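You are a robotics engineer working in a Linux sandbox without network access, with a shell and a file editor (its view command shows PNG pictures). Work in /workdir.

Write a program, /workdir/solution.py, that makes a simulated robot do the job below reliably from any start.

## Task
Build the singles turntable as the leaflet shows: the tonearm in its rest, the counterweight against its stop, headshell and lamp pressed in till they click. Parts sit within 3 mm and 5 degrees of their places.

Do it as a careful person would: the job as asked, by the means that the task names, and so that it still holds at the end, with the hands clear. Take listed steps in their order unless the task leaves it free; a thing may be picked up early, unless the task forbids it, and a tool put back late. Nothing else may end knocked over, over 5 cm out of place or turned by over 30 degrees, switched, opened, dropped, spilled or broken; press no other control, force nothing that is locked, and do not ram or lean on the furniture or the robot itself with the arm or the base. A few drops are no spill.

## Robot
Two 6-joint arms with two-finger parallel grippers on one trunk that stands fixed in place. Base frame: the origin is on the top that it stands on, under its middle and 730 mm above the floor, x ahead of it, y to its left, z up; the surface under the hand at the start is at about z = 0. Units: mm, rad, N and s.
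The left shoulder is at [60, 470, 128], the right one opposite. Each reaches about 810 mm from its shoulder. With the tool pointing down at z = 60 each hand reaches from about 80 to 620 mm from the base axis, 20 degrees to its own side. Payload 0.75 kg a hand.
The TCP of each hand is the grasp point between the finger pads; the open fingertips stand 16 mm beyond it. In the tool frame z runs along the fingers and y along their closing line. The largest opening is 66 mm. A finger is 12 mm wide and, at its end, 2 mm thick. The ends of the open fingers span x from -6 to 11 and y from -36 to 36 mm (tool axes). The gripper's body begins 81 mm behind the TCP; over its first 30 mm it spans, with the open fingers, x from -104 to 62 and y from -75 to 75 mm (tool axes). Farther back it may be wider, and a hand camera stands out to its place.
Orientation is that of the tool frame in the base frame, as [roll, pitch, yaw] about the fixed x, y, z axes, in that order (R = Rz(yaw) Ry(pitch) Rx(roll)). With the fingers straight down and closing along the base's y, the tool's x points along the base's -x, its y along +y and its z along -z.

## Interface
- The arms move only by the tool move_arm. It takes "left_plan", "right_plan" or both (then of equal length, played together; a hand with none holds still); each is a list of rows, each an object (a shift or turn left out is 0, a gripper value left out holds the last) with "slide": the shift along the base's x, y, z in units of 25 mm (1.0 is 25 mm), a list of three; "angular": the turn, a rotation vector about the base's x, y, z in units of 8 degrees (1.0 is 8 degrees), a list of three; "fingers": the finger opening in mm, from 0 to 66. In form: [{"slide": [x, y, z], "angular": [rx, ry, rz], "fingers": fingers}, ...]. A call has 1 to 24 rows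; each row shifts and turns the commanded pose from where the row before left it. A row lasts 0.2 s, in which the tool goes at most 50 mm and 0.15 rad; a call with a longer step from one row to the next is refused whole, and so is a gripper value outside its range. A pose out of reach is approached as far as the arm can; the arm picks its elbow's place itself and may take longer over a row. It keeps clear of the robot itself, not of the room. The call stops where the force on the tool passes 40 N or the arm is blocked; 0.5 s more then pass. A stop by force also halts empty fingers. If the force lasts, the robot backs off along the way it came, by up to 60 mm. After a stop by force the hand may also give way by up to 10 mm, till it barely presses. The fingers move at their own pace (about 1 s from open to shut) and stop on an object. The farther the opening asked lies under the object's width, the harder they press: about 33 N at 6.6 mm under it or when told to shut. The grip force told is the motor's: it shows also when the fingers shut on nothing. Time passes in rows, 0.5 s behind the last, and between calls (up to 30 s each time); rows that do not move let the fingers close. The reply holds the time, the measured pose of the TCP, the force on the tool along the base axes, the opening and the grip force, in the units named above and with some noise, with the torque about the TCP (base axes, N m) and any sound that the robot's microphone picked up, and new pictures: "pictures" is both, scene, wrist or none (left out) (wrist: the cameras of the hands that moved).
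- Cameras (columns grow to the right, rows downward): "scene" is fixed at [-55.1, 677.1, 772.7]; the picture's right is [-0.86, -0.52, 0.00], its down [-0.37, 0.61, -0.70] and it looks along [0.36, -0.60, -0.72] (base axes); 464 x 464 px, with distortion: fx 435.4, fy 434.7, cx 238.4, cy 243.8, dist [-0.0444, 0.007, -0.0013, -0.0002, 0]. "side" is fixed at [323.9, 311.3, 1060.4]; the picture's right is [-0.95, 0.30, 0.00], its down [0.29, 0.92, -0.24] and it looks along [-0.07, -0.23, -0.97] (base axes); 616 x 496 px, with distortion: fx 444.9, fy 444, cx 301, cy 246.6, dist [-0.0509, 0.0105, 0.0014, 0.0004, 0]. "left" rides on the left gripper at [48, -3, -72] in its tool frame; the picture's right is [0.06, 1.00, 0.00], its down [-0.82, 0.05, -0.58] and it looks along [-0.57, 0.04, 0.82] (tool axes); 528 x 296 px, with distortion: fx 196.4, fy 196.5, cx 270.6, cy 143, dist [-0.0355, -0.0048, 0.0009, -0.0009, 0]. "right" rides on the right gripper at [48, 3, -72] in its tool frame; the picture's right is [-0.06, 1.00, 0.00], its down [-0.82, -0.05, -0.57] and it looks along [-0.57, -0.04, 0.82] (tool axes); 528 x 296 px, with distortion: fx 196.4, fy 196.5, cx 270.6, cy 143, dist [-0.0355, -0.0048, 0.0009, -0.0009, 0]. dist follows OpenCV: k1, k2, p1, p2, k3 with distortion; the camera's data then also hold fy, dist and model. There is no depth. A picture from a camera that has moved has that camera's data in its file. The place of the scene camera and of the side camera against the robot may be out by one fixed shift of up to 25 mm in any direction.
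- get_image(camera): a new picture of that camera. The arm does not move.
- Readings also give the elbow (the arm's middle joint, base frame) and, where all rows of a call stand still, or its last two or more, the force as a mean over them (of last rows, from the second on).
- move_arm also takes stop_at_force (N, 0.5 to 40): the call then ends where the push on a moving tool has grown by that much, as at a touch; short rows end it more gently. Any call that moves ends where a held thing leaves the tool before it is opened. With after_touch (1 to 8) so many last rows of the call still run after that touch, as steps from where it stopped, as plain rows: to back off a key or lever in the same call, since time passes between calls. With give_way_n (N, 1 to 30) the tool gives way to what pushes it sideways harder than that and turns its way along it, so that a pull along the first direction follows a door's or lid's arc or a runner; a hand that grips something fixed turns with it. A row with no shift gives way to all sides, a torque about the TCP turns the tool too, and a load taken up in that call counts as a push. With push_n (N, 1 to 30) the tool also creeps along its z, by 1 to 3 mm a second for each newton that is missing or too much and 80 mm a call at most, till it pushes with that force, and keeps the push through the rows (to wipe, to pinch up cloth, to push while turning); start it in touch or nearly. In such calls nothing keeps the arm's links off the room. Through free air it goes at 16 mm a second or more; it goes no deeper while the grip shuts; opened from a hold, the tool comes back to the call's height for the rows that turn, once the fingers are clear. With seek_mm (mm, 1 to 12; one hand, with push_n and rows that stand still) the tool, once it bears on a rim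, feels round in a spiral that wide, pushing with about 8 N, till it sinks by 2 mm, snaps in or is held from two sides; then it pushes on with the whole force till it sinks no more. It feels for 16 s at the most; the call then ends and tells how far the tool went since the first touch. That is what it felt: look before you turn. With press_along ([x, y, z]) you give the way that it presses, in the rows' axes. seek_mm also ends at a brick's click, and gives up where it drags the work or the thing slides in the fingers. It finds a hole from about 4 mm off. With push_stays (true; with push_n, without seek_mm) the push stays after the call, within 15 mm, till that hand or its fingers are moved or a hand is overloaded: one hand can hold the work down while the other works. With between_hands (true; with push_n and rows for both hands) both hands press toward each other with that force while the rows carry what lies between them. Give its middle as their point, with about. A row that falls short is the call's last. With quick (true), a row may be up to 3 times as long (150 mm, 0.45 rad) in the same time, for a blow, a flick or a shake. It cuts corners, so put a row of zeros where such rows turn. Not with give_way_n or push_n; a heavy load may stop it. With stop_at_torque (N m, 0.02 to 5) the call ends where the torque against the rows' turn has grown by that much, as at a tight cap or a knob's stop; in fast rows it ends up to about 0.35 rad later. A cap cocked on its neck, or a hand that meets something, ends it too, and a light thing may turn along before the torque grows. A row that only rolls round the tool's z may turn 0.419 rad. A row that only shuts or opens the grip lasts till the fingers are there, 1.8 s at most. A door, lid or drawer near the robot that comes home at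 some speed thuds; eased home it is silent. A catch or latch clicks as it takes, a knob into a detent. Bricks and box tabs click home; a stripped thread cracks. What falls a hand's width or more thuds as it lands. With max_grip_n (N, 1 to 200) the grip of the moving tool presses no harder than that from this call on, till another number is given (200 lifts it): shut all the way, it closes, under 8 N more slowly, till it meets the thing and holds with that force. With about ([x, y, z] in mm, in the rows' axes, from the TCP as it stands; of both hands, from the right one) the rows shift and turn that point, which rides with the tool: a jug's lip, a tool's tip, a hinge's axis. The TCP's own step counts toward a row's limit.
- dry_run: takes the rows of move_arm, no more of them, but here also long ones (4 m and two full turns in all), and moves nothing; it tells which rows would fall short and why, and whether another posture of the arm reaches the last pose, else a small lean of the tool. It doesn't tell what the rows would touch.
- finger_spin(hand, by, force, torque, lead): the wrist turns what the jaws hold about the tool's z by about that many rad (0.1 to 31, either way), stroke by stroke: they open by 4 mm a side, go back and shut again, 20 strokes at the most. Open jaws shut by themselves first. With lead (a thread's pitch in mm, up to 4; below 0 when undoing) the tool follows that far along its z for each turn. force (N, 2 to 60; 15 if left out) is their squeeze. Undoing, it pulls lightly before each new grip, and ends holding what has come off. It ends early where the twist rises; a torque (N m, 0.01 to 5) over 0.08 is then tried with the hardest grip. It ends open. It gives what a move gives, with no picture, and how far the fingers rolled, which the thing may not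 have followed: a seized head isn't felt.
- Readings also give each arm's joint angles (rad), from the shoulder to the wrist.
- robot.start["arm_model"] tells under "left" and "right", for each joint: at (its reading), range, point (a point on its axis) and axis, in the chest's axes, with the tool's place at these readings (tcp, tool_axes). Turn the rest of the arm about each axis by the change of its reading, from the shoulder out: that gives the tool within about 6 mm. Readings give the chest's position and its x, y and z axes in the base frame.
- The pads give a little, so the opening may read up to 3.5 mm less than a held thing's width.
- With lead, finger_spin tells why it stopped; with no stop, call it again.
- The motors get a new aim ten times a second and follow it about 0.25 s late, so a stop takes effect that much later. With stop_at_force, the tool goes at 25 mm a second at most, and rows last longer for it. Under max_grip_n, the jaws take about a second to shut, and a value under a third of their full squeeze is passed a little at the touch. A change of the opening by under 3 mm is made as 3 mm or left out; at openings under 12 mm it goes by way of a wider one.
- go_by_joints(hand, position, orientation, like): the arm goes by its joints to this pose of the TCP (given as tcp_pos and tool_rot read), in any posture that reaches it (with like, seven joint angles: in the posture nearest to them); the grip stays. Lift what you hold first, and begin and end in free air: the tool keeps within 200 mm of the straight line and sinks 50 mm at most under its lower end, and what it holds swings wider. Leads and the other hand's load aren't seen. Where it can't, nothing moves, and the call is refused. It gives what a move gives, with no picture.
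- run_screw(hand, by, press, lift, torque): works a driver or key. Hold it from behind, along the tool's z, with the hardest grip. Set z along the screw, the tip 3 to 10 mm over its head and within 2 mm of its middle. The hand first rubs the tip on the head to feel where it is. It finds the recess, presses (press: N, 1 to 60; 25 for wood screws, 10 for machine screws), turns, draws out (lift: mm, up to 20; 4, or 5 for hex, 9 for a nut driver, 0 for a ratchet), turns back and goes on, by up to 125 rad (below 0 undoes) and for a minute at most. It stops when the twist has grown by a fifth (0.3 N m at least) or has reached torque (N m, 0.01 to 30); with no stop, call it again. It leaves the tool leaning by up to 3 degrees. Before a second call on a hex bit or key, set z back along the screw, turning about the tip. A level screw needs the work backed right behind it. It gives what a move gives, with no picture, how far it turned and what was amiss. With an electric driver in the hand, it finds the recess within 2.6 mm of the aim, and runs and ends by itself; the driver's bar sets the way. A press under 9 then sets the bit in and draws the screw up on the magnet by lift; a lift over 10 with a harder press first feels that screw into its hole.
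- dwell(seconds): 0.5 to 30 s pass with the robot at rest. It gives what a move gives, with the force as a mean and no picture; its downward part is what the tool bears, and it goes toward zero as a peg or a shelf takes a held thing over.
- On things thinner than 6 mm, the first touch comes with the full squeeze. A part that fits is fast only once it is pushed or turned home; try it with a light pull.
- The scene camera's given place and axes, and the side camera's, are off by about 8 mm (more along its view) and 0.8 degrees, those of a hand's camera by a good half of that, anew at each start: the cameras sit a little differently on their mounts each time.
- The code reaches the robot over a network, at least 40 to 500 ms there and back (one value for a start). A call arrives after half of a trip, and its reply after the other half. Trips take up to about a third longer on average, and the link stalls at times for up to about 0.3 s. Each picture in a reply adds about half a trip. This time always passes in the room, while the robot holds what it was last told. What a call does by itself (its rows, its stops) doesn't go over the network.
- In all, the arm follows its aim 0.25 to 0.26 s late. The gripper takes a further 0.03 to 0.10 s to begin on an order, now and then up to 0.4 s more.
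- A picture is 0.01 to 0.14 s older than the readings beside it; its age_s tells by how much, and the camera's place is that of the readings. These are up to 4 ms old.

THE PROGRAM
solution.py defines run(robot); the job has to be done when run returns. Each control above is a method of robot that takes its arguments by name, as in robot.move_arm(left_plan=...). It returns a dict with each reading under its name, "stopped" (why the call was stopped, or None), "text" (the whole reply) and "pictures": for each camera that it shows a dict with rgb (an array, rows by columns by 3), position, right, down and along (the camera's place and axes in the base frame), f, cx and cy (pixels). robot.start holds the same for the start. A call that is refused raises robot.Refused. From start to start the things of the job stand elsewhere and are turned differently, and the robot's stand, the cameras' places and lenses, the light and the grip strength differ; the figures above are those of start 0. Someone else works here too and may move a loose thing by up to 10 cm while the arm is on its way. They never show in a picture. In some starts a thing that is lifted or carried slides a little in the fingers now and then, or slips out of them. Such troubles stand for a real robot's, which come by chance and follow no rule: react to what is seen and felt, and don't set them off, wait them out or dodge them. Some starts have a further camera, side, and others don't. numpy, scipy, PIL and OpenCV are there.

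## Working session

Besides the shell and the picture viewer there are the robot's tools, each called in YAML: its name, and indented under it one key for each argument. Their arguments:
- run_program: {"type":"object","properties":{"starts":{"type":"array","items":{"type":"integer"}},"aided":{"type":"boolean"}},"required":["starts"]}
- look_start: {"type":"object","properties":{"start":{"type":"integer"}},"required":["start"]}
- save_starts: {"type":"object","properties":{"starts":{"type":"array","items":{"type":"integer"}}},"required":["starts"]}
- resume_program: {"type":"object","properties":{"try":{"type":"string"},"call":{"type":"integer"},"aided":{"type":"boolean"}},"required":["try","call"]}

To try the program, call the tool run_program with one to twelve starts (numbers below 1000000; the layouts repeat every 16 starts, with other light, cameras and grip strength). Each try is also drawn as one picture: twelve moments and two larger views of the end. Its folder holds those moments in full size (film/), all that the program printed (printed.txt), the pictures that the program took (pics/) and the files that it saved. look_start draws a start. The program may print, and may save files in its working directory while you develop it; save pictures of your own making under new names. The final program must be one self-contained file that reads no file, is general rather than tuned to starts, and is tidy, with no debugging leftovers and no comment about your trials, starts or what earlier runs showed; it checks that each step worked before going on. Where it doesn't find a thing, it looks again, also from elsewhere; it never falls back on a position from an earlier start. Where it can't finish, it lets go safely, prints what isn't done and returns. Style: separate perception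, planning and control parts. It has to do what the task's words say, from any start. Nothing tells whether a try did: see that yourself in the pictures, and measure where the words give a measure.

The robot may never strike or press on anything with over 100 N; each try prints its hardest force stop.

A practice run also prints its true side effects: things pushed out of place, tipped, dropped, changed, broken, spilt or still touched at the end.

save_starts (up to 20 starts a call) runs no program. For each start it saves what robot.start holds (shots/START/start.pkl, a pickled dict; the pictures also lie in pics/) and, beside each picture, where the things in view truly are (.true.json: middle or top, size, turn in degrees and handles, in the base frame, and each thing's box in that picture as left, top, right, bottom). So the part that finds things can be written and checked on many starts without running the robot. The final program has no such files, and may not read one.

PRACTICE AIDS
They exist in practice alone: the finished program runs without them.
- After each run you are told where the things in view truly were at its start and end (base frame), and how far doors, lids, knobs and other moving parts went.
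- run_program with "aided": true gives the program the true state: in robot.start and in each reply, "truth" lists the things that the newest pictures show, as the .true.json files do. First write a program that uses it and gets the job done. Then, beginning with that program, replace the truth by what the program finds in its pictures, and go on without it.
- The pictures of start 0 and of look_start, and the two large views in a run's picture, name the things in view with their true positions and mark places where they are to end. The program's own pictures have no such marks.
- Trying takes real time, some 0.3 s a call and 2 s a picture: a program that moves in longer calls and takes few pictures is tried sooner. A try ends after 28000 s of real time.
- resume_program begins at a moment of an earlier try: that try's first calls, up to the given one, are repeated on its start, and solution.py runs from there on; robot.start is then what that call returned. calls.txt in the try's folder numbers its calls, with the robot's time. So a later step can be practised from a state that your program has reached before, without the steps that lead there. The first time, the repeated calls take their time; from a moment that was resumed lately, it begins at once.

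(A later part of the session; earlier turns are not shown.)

```bash
cd /workdir && cat src/60_control.py src/70_job.py | head -c 29500
```

```text
# ======================================================================================
# Control
# ======================================================================================

class Arms:
    """Both arms. Their joints are soft and stick, so each joint is aimed ahead of where it is to go."""

    # How far each joint trails its aim: at least, and per mm of the hand's lever about it.
    SAG = np.array([[0, 6.8, 0, 0, 0, 0], [0, -0.061, -0.025, -0.05, -0.05, 0]]) / 1000
    FRICTION = np.array([[3, 6.4, 8.5, 3, 4.6, 2.6], [0, 0.026, 0, 0, 0, 0]]) / 1000
    STIFFNESS = np.array([200, 300, 290, 80, 80, 30]) * 1000     # N mm per rad

    def __init__(self, robot):
        self.robot, start = robot, robot.start
        chest = Pose(np.transpose(start["chest axes"]), start["chest position"])
        self.linkages = {hand: Linkage(start["arm_model"][hand], chest) for hand in HANDS}
        self.clicks, self.aims, self.ways = 0, {}, {}
        self.learnt = {hand: np.zeros((3, 6)) for hand in HANDS}
        self._read(start)
        self.mounts = {hand: self.told[hand].inv @ Picture(start["pictures"][hand]).told for hand in HANDS}
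        for hand in HANDS:
            self.relax(hand)

    def _read(self, reply):
        self.reply, self.postures, self.told = reply, {}, {}
        self.clicks += any(sound in str(reply.get("heard")) for sound in ("snap", "click"))
        for hand, linkage in self.linkages.items():
            self.told[hand] = Pose(Rotation.from_euler("xyz", reply[f"{hand}_tool_rot"]).as_matrix(),
                                   reply[f"{hand}_tcp_pos"])
            rough = linkage.angles(reply[f"{hand}_joint angles"])
            fine = linkage.solve(self.told[hand], rough)
            angles = fine if fine is not None and np.abs(fine - rough).max() < 0.05 else rough
            self.postures[hand] = Posture(angles, reply[f"{hand}_finger_gap"])

    def angles(self, hand):
        return self.postures[hand].angles

    def gap(self, hand):
        return self.postures[hand].gap

    def view(self, hand):
        return View(hand, Picture(self.robot.get_image(camera=hand)["pictures"][hand]), self.postures)

    def _lead(self, hand, angles, ways):
        """How far ahead each joint is aimed when it moves the given way: 1, -1, or 0 for rest."""
        points, axes, tool = self.linkages[hand].chain(angles)
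        lever = np.cross(tool(-110 * Z) - points, axes)[:, 2]
        friction = self.FRICTION[0] + self.FRICTION[1] * np.abs(lever)
        return self.SAG[0] + self.SAG[1] * lever + ways * friction + self.learnt[hand][ways, range(6)]

    def relax(self, hand):
        """Aim an arm so that it rests where it is. This ends any push and makes its aim known again."""
        self.ways[hand] = np.zeros(6, int)
        self.aims[hand] = self.angles(hand) + self._lead(hand, self.angles(hand), self.ways[hand])
        pose = self.linkages[hand].pose(self.aims[hand])
        try:
            self._read(self.robot.go_by_joints(hand=hand, position=pose.t.tolist(),
                                               orientation=Rotation.from_matrix(pose.R).as_euler("xyz").tolist(),
                                               like=list(self.reply[f"{hand}_joint angles"])))
        except self.robot.Refused:
            self.aims[hand] = self.angles(hand)

    def _play(self, hand, rows, **options):
        """Play rows, and tell why they stopped early, if they did."""
        for first in range(0, len(rows), 24):
            try:
                self._read(self.robot.move_arm(**{f"{hand}_plan": rows[first:first + 24]}, **options))
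                stopped = self.reply["stopped"] or "out of reach" in self.reply["text"] and "it fell short"
            except self.robot.Refused as refusal:
                stopped = str(refusal)
            if stopped:
                self.relax(hand)
                return stopped
        return None

    def _rows(self, hand, start, end, stride, eased=False):
        """Rows that take the aim from one posture to another, joint by joint in step."""
        for count in itertools.count(1):
            shares = np.r_[:count, count - np.array([0.5, 0.2, 0] if eased else [0])] / count
            poses = [self.linkages[hand].pose(start + share * (end - start)) for share in shares]
            steps = np.array([a.step_to(b) for a, b in zip(poses, poses[1:])])
            if np.linalg.norm(steps.reshape(-1, 2, 3) / [[stride], [stride / 260]], axis=2).max() < 1:
                return [{"slide": (step[:3] / 25).tolist(), "angular": (np.degrees(step[3:]) / 8).tolist()}
                        for step in steps]

    def follow(self, hand, stops, stride, learn=False):
        """Pass through some postures by so many mm a row, and tell why the arm stopped early, if it did.

        Before a joint turns round, its aim crosses the friction band. With learn, the final miss corrects later aims.
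        """
        last, ways, aim, rows = self.angles(hand), self.ways[hand], self.aims[hand], []
        for index, stop in enumerate(stops):
            onward = np.where(np.abs(stop - last) > 0.0015, np.sign(stop - last), ways).astype(int)
            if (onward != ways).any():
                ready = aim + 0.85 * (self._lead(hand, last, onward) - self._lead(hand, last, ways))
                rows += self._rows(hand, aim, ready, 20)
                aim = ready
            end = stop + self._lead(hand, stop, onward)
            rows += self._rows(hand, aim, end, stride, index == len(stops) - 1)
            last, ways, aim = stop, onward, end
        self.aims[hand], self.ways[hand] = aim, ways
        stopped = self._play(hand, rows)
        if learn and not stopped:
            self.learnt[hand][ways, range(6)] += 0.6 * np.clip(last - self.angles(hand), -0.008, 0.008)
        elif stride > 25:
            self.learnt[hand] *= 0.5
        return stopped

    def fingers(self, hand, opening):
        self._play(hand, [{"fingers": float(opening)}, {}])

    def press(self, hand, way, force, reach):
        """Creep along a way, for about so many mm at most, till the tool pushes with the force."""
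        if not self._play(hand, [{}] * min(7 + int(reach / 3), 24), push_n=force, press_along=way.tolist()):
            self.relax(hand)

    def push(self, hand, angles, force, point):
        """Aim at a posture and, beyond it, by as much as each joint gives when a point of the tool exerts a force."""
        points, axes, tool = self.linkages[hand].chain(angles)
        self.ways[hand] = np.zeros(6, int)
        aim = angles + self._lead(hand, angles, self.ways[hand]) + np.cross(axes, tool(point) - points) @ force / self.STIFFNESS
        rows, self.aims[hand] = self._rows(hand, self.aims[hand], aim, 2.5), aim
        return self._play(hand, rows + [{}] * 3)


class Motion:
    """Moves the hands among the things, in the coordinates of the estimate."""

    BRISK, STEADY, SLOW = 30, 12, 4     # mm a row

    def __init__(self, arms, world):
        self.arms, self.world = arms, world
        self.grips, self.lost = {}, {}

    def tool(self, hand):
        return self.world.tool(hand, self.arms.angles(hand))

    def pose(self, name):
        """Where a thing is now, held or not."""
        parent = self.world.parent[name]
        return self.tool(parent) @ self.world.mean[name] if parent in HANDS else self.world.pose(name)

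    def planner(self, hand):
        return Planner(self.world, hand, self.arms.postures[OTHER[hand]])

    def lose(self, name):
        """Strike a thing and its riders from the estimate, and note where to look for them first."""
        for each in reversed(self.world.family(name)):
            self.lost[each] = self.pose(each)(SHAPES[each].centre)
            self.world.forget(each)

    def check_load(self, hand):
        """Give up on a held part if the fingers have shut behind it."""
        for name in self.world.children(hand):
            if self.arms.gap(hand) < self.grips[hand].least:
                self.lose(name)
                raise Unable(f"the {name} has slipped out of the fingers")

    def _follow(self, hand, stops, stride, learn=False):
        stopped = self.arms.follow(hand, stops, stride, learn)
        if stopped and self.world.children(hand):
            self.arms.fingers(hand, 0)
        self.check_load(hand)
        if not stopped and np.abs(self.arms.angles(hand) - stops[-1]).max() > 0.08:
            stopped = "it lagged far behind"
            self.arms.relax(hand)
        if stopped:
            self.world.shunned[hand].append(self.world.tool(hand, stops[-1]))
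            raise Unable(f"the {hand} arm has not got to where it was sent ({stopped})")

    def travel(self, hand, goal):
        """Take an arm through free air to a posture; an idle other arm first goes home."""
        if not self.world.children(OTHER[hand]):
            self.go_home(OTHER[hand])
        self._travel(hand, goal)

    def go_home(self, hand):
        if np.abs(self.arms.angles(hand) - home(self.world, hand)).max() > 0.1:
            self._travel(hand, home(self.world, hand))

    def _travel(self, hand, goal):
        if goal is None:
            raise Unable("a pose is out of reach")
        self._follow(hand, self.planner(hand).route(self.arms.angles(hand), goal, self.arms.gap(hand)), self.BRISK)

    def _line(self, hand, start, end):
        """The postures along a straight line, without the first."""
        count = 1 + int(np.linalg.norm(end.t - start.t) / 18)
        stops = [self.world.angles_for(hand, start.toward(end, (step + 1) / count), self.arms.angles(hand))
                 for step in range(count)]
        if any(stop is None for stop in stops):
            raise Unable("a pose is out of reach")
        return stops

    def slide(self, hand, tool, stride=STEADY):
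        """Move a hand in a straight line."""
        self._follow(hand, self._line(hand, self.tool(hand), tool), stride)

    def back_off(self, hand):
        self.slide(hand, backed(self.tool(hand), STANDOFF))

    def move(self, hand, tool):
        """Move a hand straight to a pose that is near, and else by a planned way."""
        step = self.tool(hand).step_to(tool)
        if np.linalg.norm(step[:3]) < STANDOFF and np.linalg.norm(step[3:]) < 0.15:
            self.slide(hand, tool)
        else:
            self.travel(hand, self.world.angles_for(hand, tool))

    def home_in(self, hand, tool, way, points, tolerance):
        """Bring a hand slowly along a way to a pose, again and again till some points of it miss by little."""
        before, counted = tool.moved(-7 * way), np.eye(3) - 0.5 * np.outer(way, way)
        for attempt in range(8):
            self._follow(hand, self._line(hand, self.tool(hand), before) + self._line(hand, before, tool), self.SLOW, True)
            miss = np.linalg.norm((self.tool(hand)(points) - tool(points)) @ counted, axis=1).max()
            if miss < tolerance * (1 + attempt / 4):
                return
        raise Unable(f"the {hand} hand does not come to rest where it should")

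    def advance(self, hand, tool, way):
        """Slide a hand along a way to a pose in short steps, and stop pushing on where it falls behind."""
        while True:
            left = max((tool.t - self.tool(hand).t) @ way - 8, 0)
            self.slide(hand, tool.moved(-left * way), self.SLOW)
            if not left or (tool.t - self.tool(hand).t) @ way > left + 3:
                return

    def shove(self, hand, line, way, point, forces):
        """Push along a way with growing forces till something clicks or gives way, and tell whether it clicked.

        The tool is kept on the line through a pose; the force acts at a point of the tool.
        """
        clicks, start = self.arms.clicks, self.tool(hand)(point) @ way
        for force in forces:
            depth = self.tool(hand)(point) @ way
            angles = self.world.angles_for(hand, line.moved(way * (depth - line(point) @ way)), self.arms.angles(hand))
            if (angles is None or depth > start + 8 or self.arms.push(hand, angles, force * way, point)
                    or self.arms.clicks > clicks):
                break
        self.arms.relax(hand)
        return self.arms.clicks > clicks
# ======================================================================================
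# The job
# ======================================================================================

class Missing(Unable):
    """A thing was not found although the whole work area was searched."""


class Askew(Unable):
    """A part does not lie in the fingers as it was thought to."""


class Scout:
    """Takes the hand cameras to where they are needed, and keeps the estimate true."""

    def __init__(self, motion):
        self.motion, self.arms, self.world = motion, motion.arms, motion.world
        self.support = {}

    def look(self, hand, without=()):
        """Take in a picture from where a hand is, and tell each thing's support in it."""
        self.motion.check_load(hand)
        for name in self.world.children(hand):
            self.world.loosen(name, 0.25)
        self.support = observe(self.world, self.arms.view(hand), without)
        return self.support

    def sweep(self):
        """Pictures of the whole work area from above; one with the fingers half shut shows where each camera sits."""
        views = []
        for hand, side in (("right", -1), ("left", 1)):
            for y, tilt, opening in ((540, 0, WIDEST), (380, 0, 25), (220, 0, WIDEST), (115, 15, WIDEST)):
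                tool = Pose(pointing(-90 * side, tilt), (290, side * y, 260))
                self.motion.travel(hand, self.arms.linkages[hand].solve(tool))
                if abs(self.arms.gap(hand) - opening) > 5:
                    self.arms.fingers(hand, opening)
                views.append(self.arms.view(hand))
                self.world.add_view(views[-1])
            calibrate(self.world, hand, [view for view in views if view.hand == hand])
        return views

    def survey(self):
        """Find the things from above. Of one that is seen only dimly, the likeliest spot is noted."""
        world, views = self.world, self.sweep()
        for name in ("plinth", "board", "leaflet", "platter", "hub", "adapter", "lamp"):
            if name in world.parent:
                continue
            found = sight(world, name, views, rounds=FAR if name in UPRIGHT else FAR[1:] if name == "platter" else NEAR)
            if found and found[0].sound:
                world.adopt(found[0].world)
                if name == "board":
                    for part, cradle in CRADLES.items():
                        world.put(part, world.pose("board") @ cradle, TUMBLING, share=0.4)
                    world.fit(views, list(CRADLES))
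            elif found:
                self.motion.lost[name] = found[0].world.centre(name)

    def look_at(self, target, distance, without=(), earlier=(), hands=HANDS):
        """A view of a spot, from another side than some earlier views; None where no idle hand gets there."""
        for hand in filter(self.world.children, HANDS):
            self.motion.go_home(hand)
        eyes = [self.world.camera(view).t for view in earlier]
        options = [Planner(self.world, hand).viewpoints(target, self.arms.angles(hand), distance, eyes, without)
                   for hand in hands if not self.world.children(hand)]
        return self._look_from(heapq.merge(*options, key=lambda option: option[0]), without)

    def _look_from(self, viewpoints, without=()):
        for _, hand, angles in itertools.islice(viewpoints, 5):
            with suppress(Blocked):
                self.motion.travel(hand, angles)
                if self.arms.gap(hand) < 45:
                    self.arms.fingers(hand, WIDEST)
                self.look(hand, without)
                return self.world.views[-1]
        return None

    def look_around(self, target, without=(), distance=70):
        first = self.look_at(target, distance, without)
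        second = first and self.look_at(target, distance, without, [first], [first.hand])
        return [view for view in (first, second) if view]

    def look_across(self, name):
        """Have the idle hand look at a held part along the line on which the fingers close, if it gets there."""
        holder = self.world.parent[name]
        hand, target = OTHER[holder], self.motion.pose(name)(PARTS[name].guides).mean(0)
        self.world.loosen(name, 0.6)
        self._look_from(self.motion.planner(hand).viewpoints(target, self.arms.angles(hand), without=[name],
                                                             along=self.motion.tool(holder).R[:, 1]))
        self.motion.go_home(hand)

    def locate(self, name):
        """Find a thing's pose from close by. Where it is not at its last place, search ever further from there."""
        world = self.world
        last = world.centre(name) if name in world.parent else self.motion.lost.get(name, np.array([300, -200, 0]))
        if self._examine(name, last):
            return
        if not world.children(name):
            world.forget(name)
        spots = sorted(SEARCH_SPOTS, key=lambda spot: np.linalg.norm(spot[:2] - last[:2]))
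        for first in range(0, len(spots), 3):
            world.drop_views()
            views = [view for view in (self.look_at(spot, 170, [name]) for spot in spots[first:first + 3]) if view]
            found = views and sight(world, name, views)
            if found and found[0].promising and self._examine(name, found[0].world.centre(name)):
                return
        raise Missing(f"the {name} is nowhere to be seen")

    def _examine(self, name, spot):
        """Look for a thing at a spot and, if it seems to be nearby, there; tell whether it was found."""
        world = self.world
        for _ in range(3):
            world.drop_views()
            views = self.look_around(np.r_[spot[:2], np.clip(spot[2], 10, 110)], [name], 200 if name in UPRIGHT else 70)
            found = views and sight(world, name, views, spot, 140, FAR if name in UPRIGHT else NEAR)
            if not found or not found[0].promising:
                return False
            spot, last = found[0].world.centre(name), spot
            if np.linalg.norm((spot - last)[:2]) < 30:
                best = self._make_sure(name, views, found)
                if best.sound:
                    world.adopt(best.world)
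                return best.sound
        return False

    def _make_sure(self, name, views, found):
        """Add views from further sides while it is in doubt which way round a part lies; return the best sighting."""
        while len(views) < 4 and is_in_doubt(name, found):
            spot = found[0].world.centre(name)
            view = self.look_at(spot, 70, [name], views, [views[0].hand])
            if not view:
                break
            views = views + [view]
            found = sight(self.world, name, views, spot, 40, known=[found[0].world.pose(name)])
        return found[0]


class Job:
    """The steps of the leaflet, each checked before the next."""

    TRIES = 12
    POKES = (8, 12, 16, 20, 25, 30)
    TAPS = (0, 180, 90, 270, 45, 225, 135, 315, 0, 180)     # the directions, in degrees, in which to feel for a hole

    def __init__(self, robot):
        self.arms = Arms(robot)
        self.world = World(self.arms.linkages, self.arms.mounts)
        self.motion = Motion(self.arms, self.world)
        self.scout = Scout(self.motion)
        self.seated, self.clicked, self.failures = set(), set(), dict.fromkeys(PARTS, 0)

    def holder(self, name):
        return self.world.parent.get(name) if self.world.parent.get(name) in HANDS else None

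    def way(self, name):
        return self.world.pose(PARTS[name].mate).R @ PARTS[name].way

    def misfit(self, name):
        return PARTS[name].misfit(self.world.pose(PARTS[name].mate), self.motion.pose(name))

    # ---- taking

    def grasp(self, name, stance):
        """Close in on a part by sight and shut the fingers on it. Returns its pose in the tool's frame."""
        motion, arms, hand, grip = self.motion, self.arms, stance.hand, stance.grip
        planned = stance.tool
        for standoff in (STANDOFF, 22):
            motion.move(hand, backed(stance.tool, standoff))
            if abs(arms.gap(hand) - stance.opening) > 2:
                arms.fingers(hand, stance.opening)
            support = self.scout.look(hand)[name]
            pose = motion.pose(name) if self.holder(name) else as_it_rests(name, motion.pose(name))
            stance.tool = nearest_tool([pose @ turn_ for turn_ in PARTS[name].alike], grip.held, stance.tool)
            if support.denies or stance.tool.apart(planned) > (25 if self.holder(name) else 10):
                raise Unable(f"the {name} is no longer where it was")
        try:
            motion.home_in(hand, stance.tool, stance.tool.R[:, 2], grip.pads, 1.2)
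            arms.fingers(hand, 0)
            if not grip.least < arms.gap(hand) < grip.width + 3:
                raise Unable(f"the fingers have not got hold of the {name}")
        except Unable:
            self.world.shunned[hand].append(stance.tool)
            arms.fingers(hand, stance.opening)
            motion.back_off(hand)
            raise
        motion.grips[hand] = grip
        return grip.held.moved((motion.tool(hand).inv(stance.tool(grip.spot)) - grip.spot) * [1, 0, 1])

    def check_hold(self, name, hand):
        if self.scout.look(hand)[name].denies:
            raise Askew(f"the {name} does not lie in the fingers as it should")

    def take(self, name):
        """Take a part up from where it lies, or draw it off its mate if it is on that askew."""
        engaged = PARTS[name].has_entered(self.misfit(name))
        for rider in self.world.children(name):
            self.seated.discard(rider)
            self.motion.lose(rider)
        stance = choose_grip(self.world, name) or choose_grip(self.world, name, leeway=LEEWAY)
        if not stance:
            raise Unable(f"the {name} lies where no hand can take it")
        held = self.grasp(name, stance)
        board = self.scout.support.get("board")
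        self.world.drop_views()
        self.world.hold(name, stance.hand, held)
        self.clicked.discard(name)
        if engaged:
            self.withdraw(name)
        else:
            self.motion.slide(stance.hand, self.motion.tool(stance.hand).moved(45 * Z))
        self.check_hold(name, stance.hand)
        if board and board.share > 0.6 and self.scout.support["board"].denies:
            self.world.shunned[stance.hand].append(stance.tool)
            self.let_go(name, stance.opening)
            raise Unable(f"the board has come up with the {name}")

    def hand_over(self, name, handover):
        giver, taker = handover.giving.hand, handover.taking.hand
        self.motion.travel(giver, self.world.angles_for(giver, handover.giving.tool))
        self.world.drop_views()
        self.check_hold(name, giver)
        self.world.doubt(self.world.views[-1], spread(4, 1))
        held = self.grasp(name, handover.taking)
        self.arms.fingers(giver, handover.giving.opening)
        self.world.hold(name, taker, held)
        self.motion.back_off(giver)
        self.check_hold(name, taker)

    def grip(self, name):
        return self.motion.grips[self.holder(name)].holding(self.world.mean[name])

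    def make_ready(self, name):
        """Change the hold on a part, in mid-air or by way of the table, till it can be seated. Returns that stance."""
        for changes in range(5):
            hand, grip = self.holder(name), self.grip(name)
            stance = grip.cost < MAKESHIFT and Planner(self.world, hand, leeway=LEEWAY).leaving(name, grip, 35)
            cost = stance.cost - 5 * (1 + changes) if stance else STRANDED
            if cost < HANDING:
                return stance
            relay = Relay(self.world, name, hand, LEEWAY)
            parking = relay.parking(grip, min(cost - PARKING, 16))
            handover = relay.handover(grip, PARKING + parking.cost + 5 * changes if parking else cost)
            if handover:
                self.hand_over(name, handover)
            elif stance and not parking:
                return stance
            else:
                self.put_down(name, parking)
                self.scout.locate(name)
                self.take(name)
        raise Askew(f"the {name} cannot be seated as it is held")

    # ---- seating

    def seating_tool(self, name, stance):
        """Where a stance's tool has to be, by the newest estimate, for its part to sit."""
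        return nearest_tool(PARTS[name].seats(self.world.pose(PARTS[name].mate)), self.world.mean[name], stance.tool)

    def present(self, name, stance):
        """Bring a held part, by sight, in line with its seat and just short of its mate."""
        world, motion, part, hand = self.world, self.motion, PARTS[name], stance.hand
        planned = stance.tool

        def before(distance):
            stance.tool = self.seating_tool(name, stance)
            if stance.tool.apart(planned, 60) > 25:
                raise Unable(f"the {name} or its seat has shifted")
            return stance.tool.moved(-(part.depth + distance) * self.way(name))

        world.drop_views()
        for distance in (18, 9, 9, 9):
            aimed = before(distance)
            motion.move(hand, aimed)
            self.check_hold(name, hand)
            for thing in {"plinth", part.mate} - {"hub"}:
                if self.scout.support[thing].denies:
                    raise Unable(f"the {thing} is not where it was thought to be")
            if distance == 18 and (name == "lamp" or self.failures[name]):
                self.scout.look_across(name)
            if distance < 18 and aimed.apart(before(distance)) < 2:
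                break
        self.line_up(name, stance.tool)

    def line_up(self, name, line):
        """Bring a held part to just short of its mate, on the line along which the tool would come to a pose."""
        part, way = PARTS[name], self.way(name)
        self.motion.home_in(self.holder(name), line.moved(-(part.depth + 2) * way), way,
                            self.world.mean[name](part.guides), 0.7)

    def enter(self, name, line, reach):
        """Tap a lined-up part on its mate till it goes in, each time a little aside of where it has sunk deepest.

        A tap goes so many mm at most. Returns the line on which the part went in.
        """
        part, hand, way = PARTS[name], self.holder(name), self.way(name)
        aside, guides = 1.7 * unit(np.cross(way, line.R[:, 1])), self.world.mean[name](part.guides)
        best, least = line, np.inf
        for direction in (None, *self.TAPS):
            if direction is not None:
                self.check_hold(name, hand)
                if np.linalg.norm(self.world.mean[name](part.guides) - guides, axis=1).max() > 3:
                    raise Unable(f"the {name} has shifted in the fingers")
                line = best.moved(turn(way, direction) @ aside)
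                self.line_up(name, line)
            self.arms.press(hand, way, 4, reach)
            misfit = self.misfit(name)
            if part.has_entered(misfit):
                return line
            if misfit.short < least - 0.4:
                best, least = line, misfit.short
        raise Unable(f"the {name} has not found its way onto its seat")

    def insert(self, name, stance):
        """Ease a presented part onto its mate and push it home."""
        arms, part, hand, clicks = self.arms, PARTS[name], stance.hand, self.arms.clicks
        line = self.enter(name, stance.tool, part.depth + 4)
        if not (part.clicks and arms.clicks > clicks):
            self.check_entry(name, hand)
            self.motion.shove(hand, line, self.way(name), self.world.mean[name](part.guides[0]), part.forces)
        if part.clicks and arms.clicks > clicks:
            self.clicked.add(name)
        elif part.clicks and part.button is None:
            self.check_entry(name, hand)
            raise Unable(f"the {name} has not clicked")

    def glide(self, name, stance):
        """Slide a presented part along its mate, and leave it lightly pushed against its stop."""
        hand, way = stance.hand, self.way(name)
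        self.enter(name, stance.tool, 12)
        for _ in range(3):
            self.motion.advance(hand, self.seating_tool(name, stance).moved(3 * way), way)
            reached = self.misfit(name).short < 2
            self.check_entry(name, hand)
            if reached:
                return
        if self.misfit(name).short > 5:
            raise Unable(f"the {name} has stuck on its way")

    def look_after_touch(self, name, hand):
        """Look at a part and at all that a push on it may have shifted, and tell the part's support."""
        self.world.loosen("plinth", 0.1)
        if PARTS[name].mate != "plinth":
            self.world.loosen(PARTS[name].mate, 0.7)
        return self.scout.look(hand)[name]

    def check_entry(self, name, hand):
        self.world.loosen(name, 0.3)
        if self.look_after_touch(name, hand).denies or not PARTS[name].has_entered(self.misfit(name)):
            raise Unable(f"the {name} has not gone onto its seat")

    def withdraw(self, name):
        """Draw a held part back from its mate, if it is at that."""
        hand, misfit, depth = self.holder(name), self.misfit(name), PARTS[name].dep
```

```bash
cd /workdir && cat src/60_control.py src/70_job.py | tail -c +29400
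```

```text
it is at that."""
        hand, misfit, depth = self.holder(name), self.misfit(name), PARTS[name].depth
        if misfit.aside < 30 and -30 < misfit.short < depth + 10:
            self.motion.slide(hand, self.motion.tool(hand).moved((misfit.short - depth - 14) * self.way(name)), Motion.SLOW)

    def settle(self, name, along=0):
        """From now on, take a part to be on its seat, give or take so many mm along its way."""
        part = PARTS[name]
        pose = self.world.pose(part.mate).inv @ self.motion.pose(name)
        seat = part.nearest_seat(Pose(), pose)
        seat.R = swing(pose.R[:, 2], seat.R[:, 2]) @ pose.R
        self.world.put(name, seat, part.slack(along), part.mate, 0.7)

    def release(self, name, stance):
        self.settle(name, along=4)
        self.arms.fingers(stance.hand, stance.opening)
        self.world.drop_views()
        self.motion.back_off(stance.hand)
        self.check_seat(name, stance.hand)

    def check_seat(self, name, hand):
        if self.look_after_touch(name, hand).weak:
            raise Unable(f"the {name} does not seem to sit right")

    def poke(self, name):
        """Press a part that has entered its mate home with shut fingertips."""
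        world, motion, part = self.world, self.motion, PARTS[name]
        stances = [stance for stance in (Planner(world, hand).poking(name) for hand in HANDS) if stance]
        if not stances:
            raise Unable(f"no hand can press on the {name}")
        stance = min(stances, key=lambda each: each.cost + 2 * (each.hand != world.views[-1].hand))
        hand, way, clicks = stance.hand, self.way(name), self.arms.clicks

        def above(distance):
            return stance.tool.moved(world.pose(name)(part.button) - stance.tool(FINGERTIP) - distance * way)

        motion.move(hand, above(40))
        self.check_entry(name, hand)
        self.arms.fingers(hand, 0)
        motion.slide(hand, above(14))
        self.check_entry(name, hand)
        motion.home_in(hand, above(3), way, [FINGERTIP], 0.8)
        self.arms.press(hand, way, 3, 6)
        motion.shove(hand, motion.tool(hand), way, FINGERTIP, self.POKES)
        if self.arms.clicks > clicks:
            self.clicked.add(name)
            self.settle(name)
        motion.slide(hand, above(40))
        self.arms.fingers(hand, WIDEST)
        self.check_seat(name, hand)

    def sits(self, name):
        return self.misfit(name).none and (name in self.clicked or not PARTS[name].clicks)

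    def fit(self, name):
        """One try at a step of the leaflet, from wherever the part is."""
        part = PARTS[name]
        for other in PARTS:
            if other != name and self.holder(other):
                self.put_down(other)
        if "plinth" not in self.world.parent or self.failures[name]:
            self.scout.locate("plinth")
        if not self.holder(name):
            self.scout.locate(name)
            if not (self.sits(name) or part.button is not None and part.has_entered(self.misfit(name))):
                self.take(name)
        if self.holder(name):
            stance = self.make_ready(name)
            self.present(name, stance)
            (self.glide if part.glides else self.insert)(name, stance)
            self.release(name, stance)
        if part.button is not None and not self.sits(name):
            self.poke(name)
        if not self.sits(name):
            raise Unable(f"the {name} does not seem to sit right")
        self.settle(name)

    def put_down(self, name, stance=None):
        """Lay a held part on the table: as planned, else ready to be seated, else just as it hangs from the hand."""
        hand, grip = self.holder(name), self.grip(name)
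        planner, hanging = Planner(self.world, hand, leeway=LEEWAY), [-grip.held.R[2]]
        stance = (stance or planner.parking(name, grip, PARTS[name].rests, 16, takers=[hand])
                  or planner.parking(name, grip, hanging, room=90) or planner.parking(name, grip, hanging, room=15))
        if not stance:
            raise Unable(f"there is no room to put the {name} down")
        self.motion.move(hand, stance.tool.moved(25 * Z))
        self.let_go(name, stance.opening)

    def let_go(self, name, opening):
        """Lower a held part till it bears on what lies under it, and leave it there."""
        hand = self.holder(name)
        for _ in range(8):
            height = self.motion.tool(hand).t[2]
            self.arms.press(hand, -Z, 4, 30)
            if height - self.motion.tool(hand).t[2] < 35:
                break
        pose = self.motion.pose(name)
        self.arms.fingers(hand, opening)
        self.world.put(name, pose, TUMBLING)
        self.motion.back_off(hand)

    def review(self, name):
        """Look at a seated part once more, and open its step again unless it plainly sits."""
        self.world.drop_views()
        self.world.loosen("plinth", 0.2)
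        self.world.loosen(name, 0.7)
        if self.scout.look_at(self.world.centre(name), 70) and (self.scout.support[name].weak or not self.sits(name)):
            self.seated.discard(name)

    # ---- the whole

    def attempt(self, step, *arguments):
        """Do a step, and return the trouble that it ran into, if any."""
        try:
            step(*arguments)
        except Exception as trouble:
            print(f"Trouble: {trouble}.")
            return trouble
        return None

    def recover(self, name, trouble):
        """Clear up after a failed try at a step."""
        self.failures[name] += self.TRIES // 3 if isinstance(trouble, Missing) else 1
        if self.holder(name):
            self.attempt(self.withdraw, name)
        if self.holder(name) and (isinstance(trouble, Askew) or self.failures[name] % 3 == 0):
            self.attempt(self.put_down, name)
        if PARTS[name].mate == "tonearm":
            self.attempt(self.review, "tonearm")

    def open_steps(self):
        return [name for name in PARTS if name not in self.seated]

    def assemble(self):
        """Do the open steps in their order, till none is left or one has failed too often."""
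        while self.open_steps() and self.failures[self.open_steps()[0]] < self.TRIES:
            name = self.open_steps()[0]
            trouble = self.attempt(self.fit, name)
            if trouble:
                self.recover(name, trouble)
            else:
                self.seated.add(name)

    def build(self):
        self.attempt(self.scout.survey)
        self.assemble()
        if not self.open_steps():
            for name in list(PARTS)[:0:-1]:
                self.attempt(self.review, name)
            self.assemble()
        for hand in HANDS:
            for name in self.world.children(hand):
                if self.attempt(self.put_down, name) and self.holder(name):
                    self.attempt(self.let_go, name, min(self.arms.gap(hand) + 10, WIDEST))
            self.attempt(self.motion.go_home, hand)
        print("Not done: " + ", ".join(self.open_steps()) + "." if self.open_steps() else "The turntable is built.")


def run(robot):
    Job(robot).build()
```

```bash
cd /workdir && cat src/30_camera.py src/35_world.py
```

```text
# ======================================================================================
# Perception
# ======================================================================================

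class Picture:
    """One camera picture with its lens; pixels are (column, row)."""

    def __init__(self, data):
        self.smooth = cv2.GaussianBlur(np.asarray(data["rgb"], np.float32), (0, 0), 0.6)
        self.size = np.array(self.smooth.shape[1::-1])
        self.focal = np.array([data["f"], data.get("fy", data["f"])], float)
        self.middle = np.array([data["cx"], data["cy"]], float)
        self.distortion = np.array(data.get("dist", np.zeros(5)), float)
        self.told = Pose(Rotation.from_matrix(np.c_[data["right"], data["down"], data["along"]]).as_matrix(),
                         data["position"])
        self.cast = np.zeros(3)

    def _distort(self, p):
        k1, k2, p1, p2, k3 = self.distortion
        x, y = p[..., 0], p[..., 1]
        r2 = np.minimum(x * x + y * y, 3.2)
        gain = 1 + r2 * (k1 + r2 * (k2 + r2 * k3))
        return np.stack([x * gain + 2 * p1 * x * y + p2 * (r2 + 2 * x * x),
                         y * gain + p1 * (r2 + 2 * y * y) + 2 * p2 * x * y], -1)

    def project(self, points):
        """Pixels of points in the camera's frame."""
        return self._distort(points[..., :2] / np.maximum(points[..., 2:], 1.0)) * self.focal + self.middle

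    def rays(self, pixels):
        """Unit rays in the camera's frame."""
        seen = (np.asarray(pixels, float) - self.middle) / self.focal
        p = seen.copy()
        for _ in range(8):
            p += seen - self._distort(p)
        return unit(np.concatenate([p, np.ones_like(p[..., :1])], -1))

    def holds(self, pixels, margin=0):
        return np.all((pixels >= margin) & (pixels <= self.size - 1 - margin), -1)

    def sample(self, pixels):
        grid = np.asarray(pixels, np.float32).reshape(len(pixels), -1, 2)
        colours = cv2.remap(self.smooth, grid, None, cv2.INTER_CUBIC, borderMode=cv2.BORDER_REPLICATE)
        return colours.reshape(np.shape(pixels)[:-1] + (3,))

    def tones(self, colours):
        """Lightness, red against green and yellow against blue, on a log scale and free of the cast."""
        r, g, b = np.moveaxis(np.log(np.maximum(colours, 0) + 14), -1, 0)
        return np.stack([(r + g + b) / 3, r - g, (r + g) / 2 - b], -1) - self.cast


@dataclass
class Hits:
    distance: np.ndarray
    owner: np.ndarray       # the index of the thing that a ray meets, -1 for the table
    material: np.ndarray
    normal: np.ndarray


def cast(things, eye, rays):
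    """Follow rays from the eye to the first of the things, given as (solids, pose), or to the table."""
    hits = Hits(np.where(rays[:, 2] < -0.02, -eye[2] / np.minimum(rays[:, 2], -0.02), 1e4), np.full(len(rays), -1),
                np.full(len(rays), TABLE), np.tile(Z, (len(rays), 1)))
    for index, (solids, pose) in enumerate(things):
        origin, local = pose.inv(eye), rays @ pose.R
        for solid in solids:
            offset = solid.centre - origin
            clear = offset @ offset - solid.reach ** 2
            near = np.flatnonzero(local @ offset > np.sqrt(clear)) if clear > 0 else np.arange(len(rays))
            if len(near):
                distance, normal = solid.hit(origin, local[near])
                first = distance < hits.distance[near]
                near = near[first]
                hits.distance[near], hits.owner[near], hits.material[near] = distance[first], index, solid.material
                hits.normal[near] = normal[first] @ pose.R.T
    return hits


def likeness(tones, material):
    """The log likelihood of tones under a material (or an array of them), 0 at its best."""
    miss = np.einsum("...ij,...j->...i", TONE_WHITENING[material], tones - TONE_MEAN[material])
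    return -4 * np.log1p((miss ** 2).sum(-1) / 5)


def measure_cast(picture, things, camera):
    """Set the picture's exposure and colour cast from the large surfaces that it should show."""
    pixels = np.mgrid[4:picture.size[0]:9, 4:picture.size[1]:9].reshape(2, -1).T
    hits = cast(things, camera.t, picture.rays(pixels) @ camera.R.T)
    plain = np.isin(hits.material, (TABLE, TEAL, MAT, WOOD)) & (hits.distance < 3 * camera.t[2] + 150)
    if plain.sum() > 30:
        picture.cast = np.zeros(3)
        miss = picture.tones(picture.sample(pixels[plain])) - TONE_MEAN[hits.material[plain]]
        estimate = np.median(miss, 0)
        for _ in range(5):
            weights = np.exp(-0.5 * (((miss - estimate) / (0.3, 0.08, 0.08)) ** 2).sum(1)) + 1e-9
            estimate = weights @ miss / weights.sum()
        picture.cast = np.clip(estimate, (-0.9, -0.25, -0.3), (0.9, 0.25, 0.3))


class Edges:
    """The visible edge points of some things, each with the edges in the picture that may belong to it."""

    CANDIDATES = 4

    def __init__(self, picture, things, camera, wanted, search, spacing=3.5):
        self.picture = picture
        self._collect(things, camera, wanted, spacing)
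        if len(self.owner):
            self._keep_visible(things, camera)
        if len(self.owner):
            self._search(int(np.ceil(search)))

    def _select(self, keep):
        for name, value in vars(self).items():
            if isinstance(value, np.ndarray):
                setattr(self, name, value[keep])

    def _collect(self, things, camera, wanted, spacing):
        picture, rows = self.picture, [np.zeros((0, 19))]
        for index in wanted:
            solids, pose = things[index]
            seen = camera.inv @ pose
            eye = seen.inv.t
            for number, solid in enumerate(solids):
                centre = seen(solid.centre)
                if solid.trust == 0 or centre[2] + solid.reach < 0.45 * np.linalg.norm(centre):
                    continue
                distance = max(np.linalg.norm(centre) - 0.4 * solid.reach, 60)
                keys, tangents = solid.outline(eye, spacing * distance / picture.focal[0] * (1 + solid.reach / 120))
                local = solid.at(keys)
                points = seen(local)
                pixels = picture.project(points)
                along = picture.project(points + 0.05 * tangents @ seen.R.T) - pixels
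                good = picture.holds(pixels, 4) & (points[:, 2] > 15)
                good &= np.linalg.norm(along, axis=1) * points[:, 2] > 0.01 * picture.focal[0]
                label = np.tile([index, number, solid.trust], (len(keys), 1))
                rows.append(np.c_[label, keys, local, pose(local), points, pixels, unit(along)][good])
        rows = np.vstack(rows)
        self.owner, self.solid, self.trust = rows[:, 0].astype(int), rows[:, 1].astype(int), rows[:, 2]
        self.keys, self.local, self.world, self.seen = rows[:, 3:6], rows[:, 6:9], rows[:, 9:12], rows[:, 12:15]
        self.pixel, self.normal = rows[:, 15:17], rows[:, 17:19] @ [[0, 1], [-1, 0]]

    def _keep_visible(self, things, camera):
        depth = cast(things, camera.t, unit(self.world - camera.t)).distance
        self._select(depth > np.linalg.norm(self.seen, axis=1) - 0.6)
        if not len(self.owner):
            return
        offsets = np.array([-2.6, -0.6, 0.6, 2.6])
        beside = self.pixel[:, None] + offsets[:, None] * self.normal[:, None]
        hits = cast(things, camera.t, self.picture.rays(beside.reshape(-1, 2)) @ camera.R.T)
        material, depth = hits.material.reshape(-1, 4), hits.distance.reshape(-1, 4)
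        normal = hits.normal.reshape(-1, 4, 3)
        self.sides = material[:, 1:3]
        contrast = self.sides[:, 0] != self.sides[:, 1]
        folded = (normal[:, 1] * normal[:, 2]).sum(1) < 0.8
        stepped = np.abs(depth[:, 1] - depth[:, 2]) > 0.1 * depth[:, 1]
        narrow = (material[:, 0] != material[:, 1]) | (material[:, 2] != material[:, 3])
        self.trust = self.trust * np.where(contrast, 1, 0.3) * np.where(narrow, 0.3, 1)
        self._select((contrast | folded | stepped) & (material != UNKNOWN).all(1) & (self.sides != FINGER).any(1))

    def _search(self, search):
        """Find the strongest changes of colour along each point's normal that have the right colours on both sides.

        An edge may lie in shadow: then it is fainter, and both of its sides are darker alike.
        """
        offsets = np.arange(-search - 3, search + 3.1, 0.5)
        line = self.pixel[:, None] + offsets[:, None] * self.normal[:, None]
        along = (self.normal @ [[0, -1], [1, 0]])[:, None]
        colours = sum(self.picture.sample(line + k * along) for k in (-1, 0, 1)) / 3
        change = colours[:, 7:-5] - colours[:, 5:-7]
        lightness = change.mean(-1, keepdims=True)
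        strength = np.sqrt(lightness[..., 0] ** 2 + 4 * ((change - lightness) ** 2).mean(-1))
        strength *= 100 / np.clip(colours[:, 6:-6].mean(-1) + 20, 40, 100)
        tones = self.picture.tones(colours)
        before, after = tones[:, 2:-10], tones[:, 10:-2]
        first, second = self.sides[:, :1], self.sides[:, 1:]
        shadow = np.clip(0.4 * (before + after - TONE_MEAN[first] - TONE_MEAN[second]), -1, 0) * [1, 0, 0]
        fit = [likeness(side - shadow, material) for side in (before, after) for material in (first, second)]
        plausible = np.exp(0.2 * (np.minimum(fit[0] + 5, 0) + np.minimum(fit[3] + 5, 0)))
        polarity = 1 / (1 + np.exp(np.clip(fit[1] + fit[2] - fit[0] - fit[3], -20, 20) / 2))
        score = strength ** 2 / (strength ** 2 + 7 ** 2) * plausible * np.minimum(1.4 * polarity, 1)
        left, middle, right = strength[:, :-2], strength[:, 1:-1], strength[:, 2:]
        peak = (middle > left) & (middle >= right) & self.picture.holds(line[:, 7:-7], 1)
        score = np.where(peak, score[:, 1:-1] * (middle / (strength.max(1, keepdims=True) + 1e-6)) ** 0.3, 0)
        place = offsets[7:-7] + 0.25 * (left - right) / np.minimum(left + right - 2 * middle, -1e-6)
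        best = np.argsort(-score, 1)[:, :self.CANDIDATES]
        self.score = np.take_along_axis(score, best, 1)
        self.offset = np.where(self.score > 0, np.take_along_axis(place, best, 1), 0)

    def slopes(self, camera):
        """How far each point moves along its normal, in pixels, per mm that it moves in the world."""
        steps = self.picture.project(self.seen[:, None] + 0.01 * np.eye(3)) - self.pixel[:, None]
        return np.einsum("nij,nj->ni", steps, self.normal) @ camera.R.T / 0.01

    def assign(self, expected, blur):
        """Given how far each point is thought to be off: how far its edge lies, and how sure that match is."""
        weights = self.score * np.exp(-0.5 * ((self.offset - expected[:, None]) / np.reshape(blur, (-1, 1))) ** 2)
        total = weights.sum(1)
        return (weights ** 2 * self.offset).sum(1) / ((weights ** 2).sum(1) + 1e-30), total / (total + 0.15)


HANDS = ("left", "right")
OTHER = {"left": "right", "right": "left"}
FINGER_NAMES = {hand: [f"{hand} finger {index}" for index in (0, 1)] for hand in HANDS}

# Rounds of a fit: each is a search width and the falling tolerances with which edges are matched, in pixels.
NEAR = ((9, (4, 2.5, 1.8)), (5, (1.8, 1.3)), (4, (1, 0.8, 0.8)))
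FAR = ((36, (20, 14, 10)), (20, (9, 6, 4))) + NEAR


def spread(shift, angle):
    """The independent ways in which a pose may be off, one a column, from their sizes in mm and degrees."""
    return np.diag(np.r_[np.broadcast_to(shift, 3), np.radians(np.broadcast_to(angle, 3))])


# How a thing may shift unseen: one that lies anyhow, and one that can only slide on the table.
TUMBLING = spread(4, 12)
SLIDING = spread((6, 6, 0.02), (0.01, 0.01, 3))


def slipping(held):
    """How a thing may shift in the fingers: it slides along the pads and turns about them."""
    lever = np.eye(6)
    lever[:3, 3:] = skew(PAD - held.t)
    return lever @ spread((4, 0.4, 4), (2.5, 10, 2.5))


@dataclass
class Posture:
    """What an arm's motors read."""
    angles: np.ndarray
    gap: float


@dataclass(eq=False)
class View:
    """A hand camera's picture with the postures that both arms had."""
    hand: str
    picture: Picture
    postures: dict


class World:
    """A joint estimate of where the things are and of how the arms and their cameras differ from the readings.

    Each entry of mean is a Pose or a vector and has its rows in one covariance. A thing's pose is kept in the
    frame of its parent: the base (None), a hand or the thing that it sits on. Each view has an entry for the error
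    of its own. A thing's slack is the spread of a shift that it may undergo unseen.
    """

    WANDER = spread(0.9, 0.25)

    def __init__(self, linkages, mounts):
        self.linkages = linkages
        self.mean, self.sizes, self.parent, self.slack, self.views = {}, {}, {}, {}, []
        self.covariance = np.zeros((0, 0))
        self.shunned = {hand: [] for hand in HANDS}     # the poses at which each hand has run into trouble
        for hand in HANDS:
            offsets, sags = np.radians([1.2, 1.2, 1.5, 3, 2, 2]), np.full(6, 0.008)
            self._add((hand, "joints"), np.zeros(12), np.diag(np.r_[offsets, sags]))
            self._add((hand, "tool"), Pose(), spread(2.0, 0.4))
            self._add((hand, "mount"), mounts[hand], spread(4.0, 0.4))

    # ---- bookkeeping

    def copy(self):
        other = copy.copy(self)
        for name in ("mean", "sizes", "parent", "slack", "views", "covariance"):
            setattr(other, name, getattr(self, name).copy())
        return other

    def adopt(self, other):
        vars(self).update(vars(other.copy()))

    def _rows(self, key):
        start = sum(itertools.islice(self.sizes.values(), list(self.sizes).index(key)))
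        return slice(start, start + self.sizes[key])

    def _add(self, key, value, doubts):
        self.mean[key], self.sizes[key] = value, len(doubts)
        self.covariance = block_diag(self.covariance, doubts @ doubts.T)

    def _drop(self, key):
        rows = self._rows(key)
        self.covariance = np.delete(np.delete(self.covariance, rows, 0), rows, 1)
        del self.mean[key], self.sizes[key]

    def doubt(self, key, doubts):
        self.covariance[self._rows(key), self._rows(key)] += doubts @ doubts.T

    def loosen(self, name, share=1.0):
        self.doubt(name, share * self.slack[name])

    def put(self, name, pose, slack, parent=None, share=1.0):
        """Set a thing anew, doubted by a share of its slack."""
        self.forget(name)
        self._add(name, pose, share * slack)
        self.parent[name], self.slack[name] = parent, slack

    def hold(self, name, hand, held):
        self.put(name, held, slipping(held), hand, 0.4)

    def forget(self, name):
        if name in self.parent:
            self._drop(name)
            del self.parent[name], self.slack[name]

    def add_view(self, view):
        """Take in a view; its error is the more like that of the hand's last view the nearer the two are."""
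        last, share = self._last_view(view.hand, view.postures[view.hand].angles)
        self._add(view, np.zeros(6), np.sqrt(1 - share ** 2) * self.WANDER)
        if last:
            old, new = self._rows(last), self._rows(view)
            self.mean[view] = share * self.mean[last]
            self.covariance[new] += share * self.covariance[old]
            self.covariance[:, new] += share * self.covariance[:, old]
        self.views.append(view)
        for name in self.parent:
            self.doubt(name, spread(0.04, 0.01))

    def drop_views(self):
        """Let go of all views but each hand's last."""
        last = {view.hand: view for view in self.views}.values()
        for view in self.views:
            if view not in last:
                self._drop(view)
        self.views = list(last)

    # ---- the arms

    def _last_view(self, hand, angles):
        for view in reversed(self.views):
            if view.hand == hand:
                then, now = map(self.linkages[hand].pose, (view.postures[hand].angles, angles))
                return view, 0.97 * np.exp(-now.apart(then, 250) / 200)
        return None, 0.0

    def _joint_errors(self, hand, angles):
        """How the offsets and the sags of the joints enter their true angles."""
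        return np.hstack([np.eye(6), np.diag(self.linkages[hand].jacobian(angles)[2] / 300)])

    def tool(self, hand, angles, view=None):
        """The tool's true pose at these readings."""
        last, share = (view, 1.0) if view else self._last_view(hand, angles)
        true = angles + self._joint_errors(hand, angles) @ self.mean[hand, "joints"]
        pose = self.linkages[hand].pose(true) @ self.mean[hand, "tool"]
        return pose.nudged(share * self.mean[last]) if last else pose

    def angles_for(self, hand, pose, like=None):
        """The readings at which the tool truly has this pose, or None out of reach."""
        linkage = self.linkages[hand]
        true = linkage.solve(pose @ self.mean[hand, "tool"].inv, like)
        if true is None:
            return None
        angles = true - self._joint_errors(hand, true) @ self.mean[hand, "joints"]
        for _ in range(2):
            slopes = linkage.jacobian(true) / [[200], [200], [200], [1], [1], [1]]
            miss = self.tool(hand, angles).step_to(pose) / [200, 200, 200, 1, 1, 1]
            angles = angles + np.linalg.solve(slopes.T @ slopes + 1e-4 * np.eye(6), slopes.T @ miss)
        return angles

    def view_tool(self, view, hand=None):
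        hand = hand or view.hand
        return self.tool(hand, view.postures[hand].angles, view if hand == view.hand else None)

    def camera(self, view):
        return self.view_tool(view) @ self.mean[view.hand, "mount"]

    # ---- the things

    def _parent_pose(self, name, view):
        parent = self.parent[name]
        return Pose() if parent is None else self.view_tool(view, parent) if parent in HANDS else self.pose(parent)

    def pose(self, name, view=None):
        """A thing's pose in the base frame; a held thing needs the view that tells its hand's posture."""
        return self._parent_pose(name, view) @ self.mean[name]

    def centre(self, name):
        return self.pose(name)(SHAPES[name].centre)

    def children(self, parent):
        return [name for name in self.parent if self.parent[name] == parent]

    def family(self, name):
        """A thing and all that rides on it."""
        return [name] + [rider for child in self.children(name) for rider in self.family(child)]

    def standing(self, without=()):
        """The things that no hand holds, by name, as (shape, pose)."""
        return {name: (SHAPES[name], self.pose(name)) for name, parent in self.parent.items()
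                if parent not in HANDS and name not in without}

    def scene(self, view, without=()):
        """All that a view may show, by name, as (solids, pose)."""
        things = {name: (SHAPES[name].solids, self.pose(name, view)) for name in self.parent if name not in without}
        things["mast"] = MAST.solids, Pose()
        for hand, posture in view.postures.items():
            tool = self.view_tool(view, hand)
            for index, (shape, pose) in enumerate(arm_parts(self.linkages[hand], posture.angles)):
                things[f"{hand} arm {index}"] = shape.solids, pose
            if hand != view.hand:
                things["other hand"] = GRIPPER.solids + ([] if self.children(hand) else SPAN.solids), tool
            if hand == view.hand or self.children(hand):
                for name, (shape, pose) in zip(FINGER_NAMES[hand], finger_parts(tool, posture.gap)):
                    things[name] = shape.solids, pose
        return things

    # ---- fitting to pictures

    def _linearise(self, view, names, search):
        """The edges of the named things in a view, and how they move in it with each entry of the estimate."""
        scene, camera = self.scene(view), self.camera(view)
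        order, things = list(scene), list(scene.values())
        measure_cast(view.picture, things, camera)
        edges = Edges(view.picture, things, camera, [order.index(name) for name in names if name in scene], search)
        if not len(edges.owner):
            return None
        slopes = edges.slopes(camera)

        def effect(origin, axes=np.eye(3)):
            return np.c_[slopes @ axes, np.cross(edges.world - origin, slopes) @ axes]

        jacobian = np.zeros((len(slopes), len(self.covariance)))
        jacobian[:, self._rows((view.hand, "mount"))] = -effect(camera.t, self.view_tool(view).R)
        edges.names = np.array(order, object)[edges.owner]
        for name in set(edges.names) & set(self.parent):
            own, link = edges.names == name, name
            while link in self.parent:
                jacobian[own, self._rows(link)] = effect(scene[link][1].t, self._parent_pose(link, view).R)[own]
                link = self.parent[link]
        for hand, posture in view.postures.items():
            carried = np.isin(edges.names, FINGER_NAMES[hand] + self.children(hand))[:, None] - 1.0 * (hand == view.hand)
            tool = self.view_tool(view, hand)
            last, share = (view, 1.0) if hand == view.hand else self._last_view(hand, posture.angles)
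            by_joints = self.linkages[hand].jacobian(posture.angles) @ self._joint_errors(hand, posture.angles)
            jacobian[:, self._rows((hand, "tool"))] = carried * effect(tool.t, tool.R)
            jacobian[:, self._rows((hand, "joints"))] = carried * effect(tool.t) @ by_joints
            if last:
                jacobian[:, self._rows(last)] = carried * effect(tool.t) * share
        _, solid, count = np.unique(edges.owner * 100 + edges.solid, return_inverse=True, return_counts=True)
        edges.weight = edges.trust / (1 + count[solid] / 40)
        return edges, jacobian

    def fit(self, views, names, rounds=NEAR):
        """Bring the estimate into line with the edges of the named things in the views, and tell each one's support."""
        prior = np.linalg.inv(self.covariance)
        total = np.zeros(len(prior))
        for search, blurs in rounds:
            seen = [pair for pair in (self._linearise(view, names, search) for view in views) if pair]
            step = np.zeros(len(prior))
            for blur in blurs:
                information, pull = prior.copy(), -prior @ total
                for edges, jacobian in seen:
                    offset, sure = edges.assign(jacobian @ step, blur)
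                    weighted = jacobian * (0.6 * sure * edges.weight / blur ** 2)[:, None]
                    information += weighted.T @ jacobian
                    pull += weighted.T @ offset
                step = np.linalg.solve(information, pull)
            total += step
            for key, value in self.mean.items():
                change = step[self._rows(key)]
                self.mean[key] = value.nudged(change) if isinstance(value, Pose) else value + change
        self.covariance = np.linalg.inv(information)
        self.covariance = (self.covariance + self.covariance.T) / 2
        found, count = dict.fromkeys(names, 0.0), dict.fromkeys(names, 0.0)
        for edges, jacobian in seen:
            sure = edges.assign(jacobian @ step, 0.9)[1]
            for name in names:
                own = edges.names == name
                found[name] += edges.trust[own] @ sure[own]
                count[name] += edges.trust[own].sum()
        return {name: Support(found[name] / max(count[name], 1e-6), count[name]) for name in names}


@dataclass
class Support:
    """The share of a thing's edges that the pictures bear out, and how many were in view."""
    share: float
    count: float

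    @property
    def matched(self):
        return self.share * self.count

    @property
    def weak(self):
        return self.count > 15 and self.share < 0.6

    @property
    def denies(self):
        return self.count > 15 and self.share < 0.3
```

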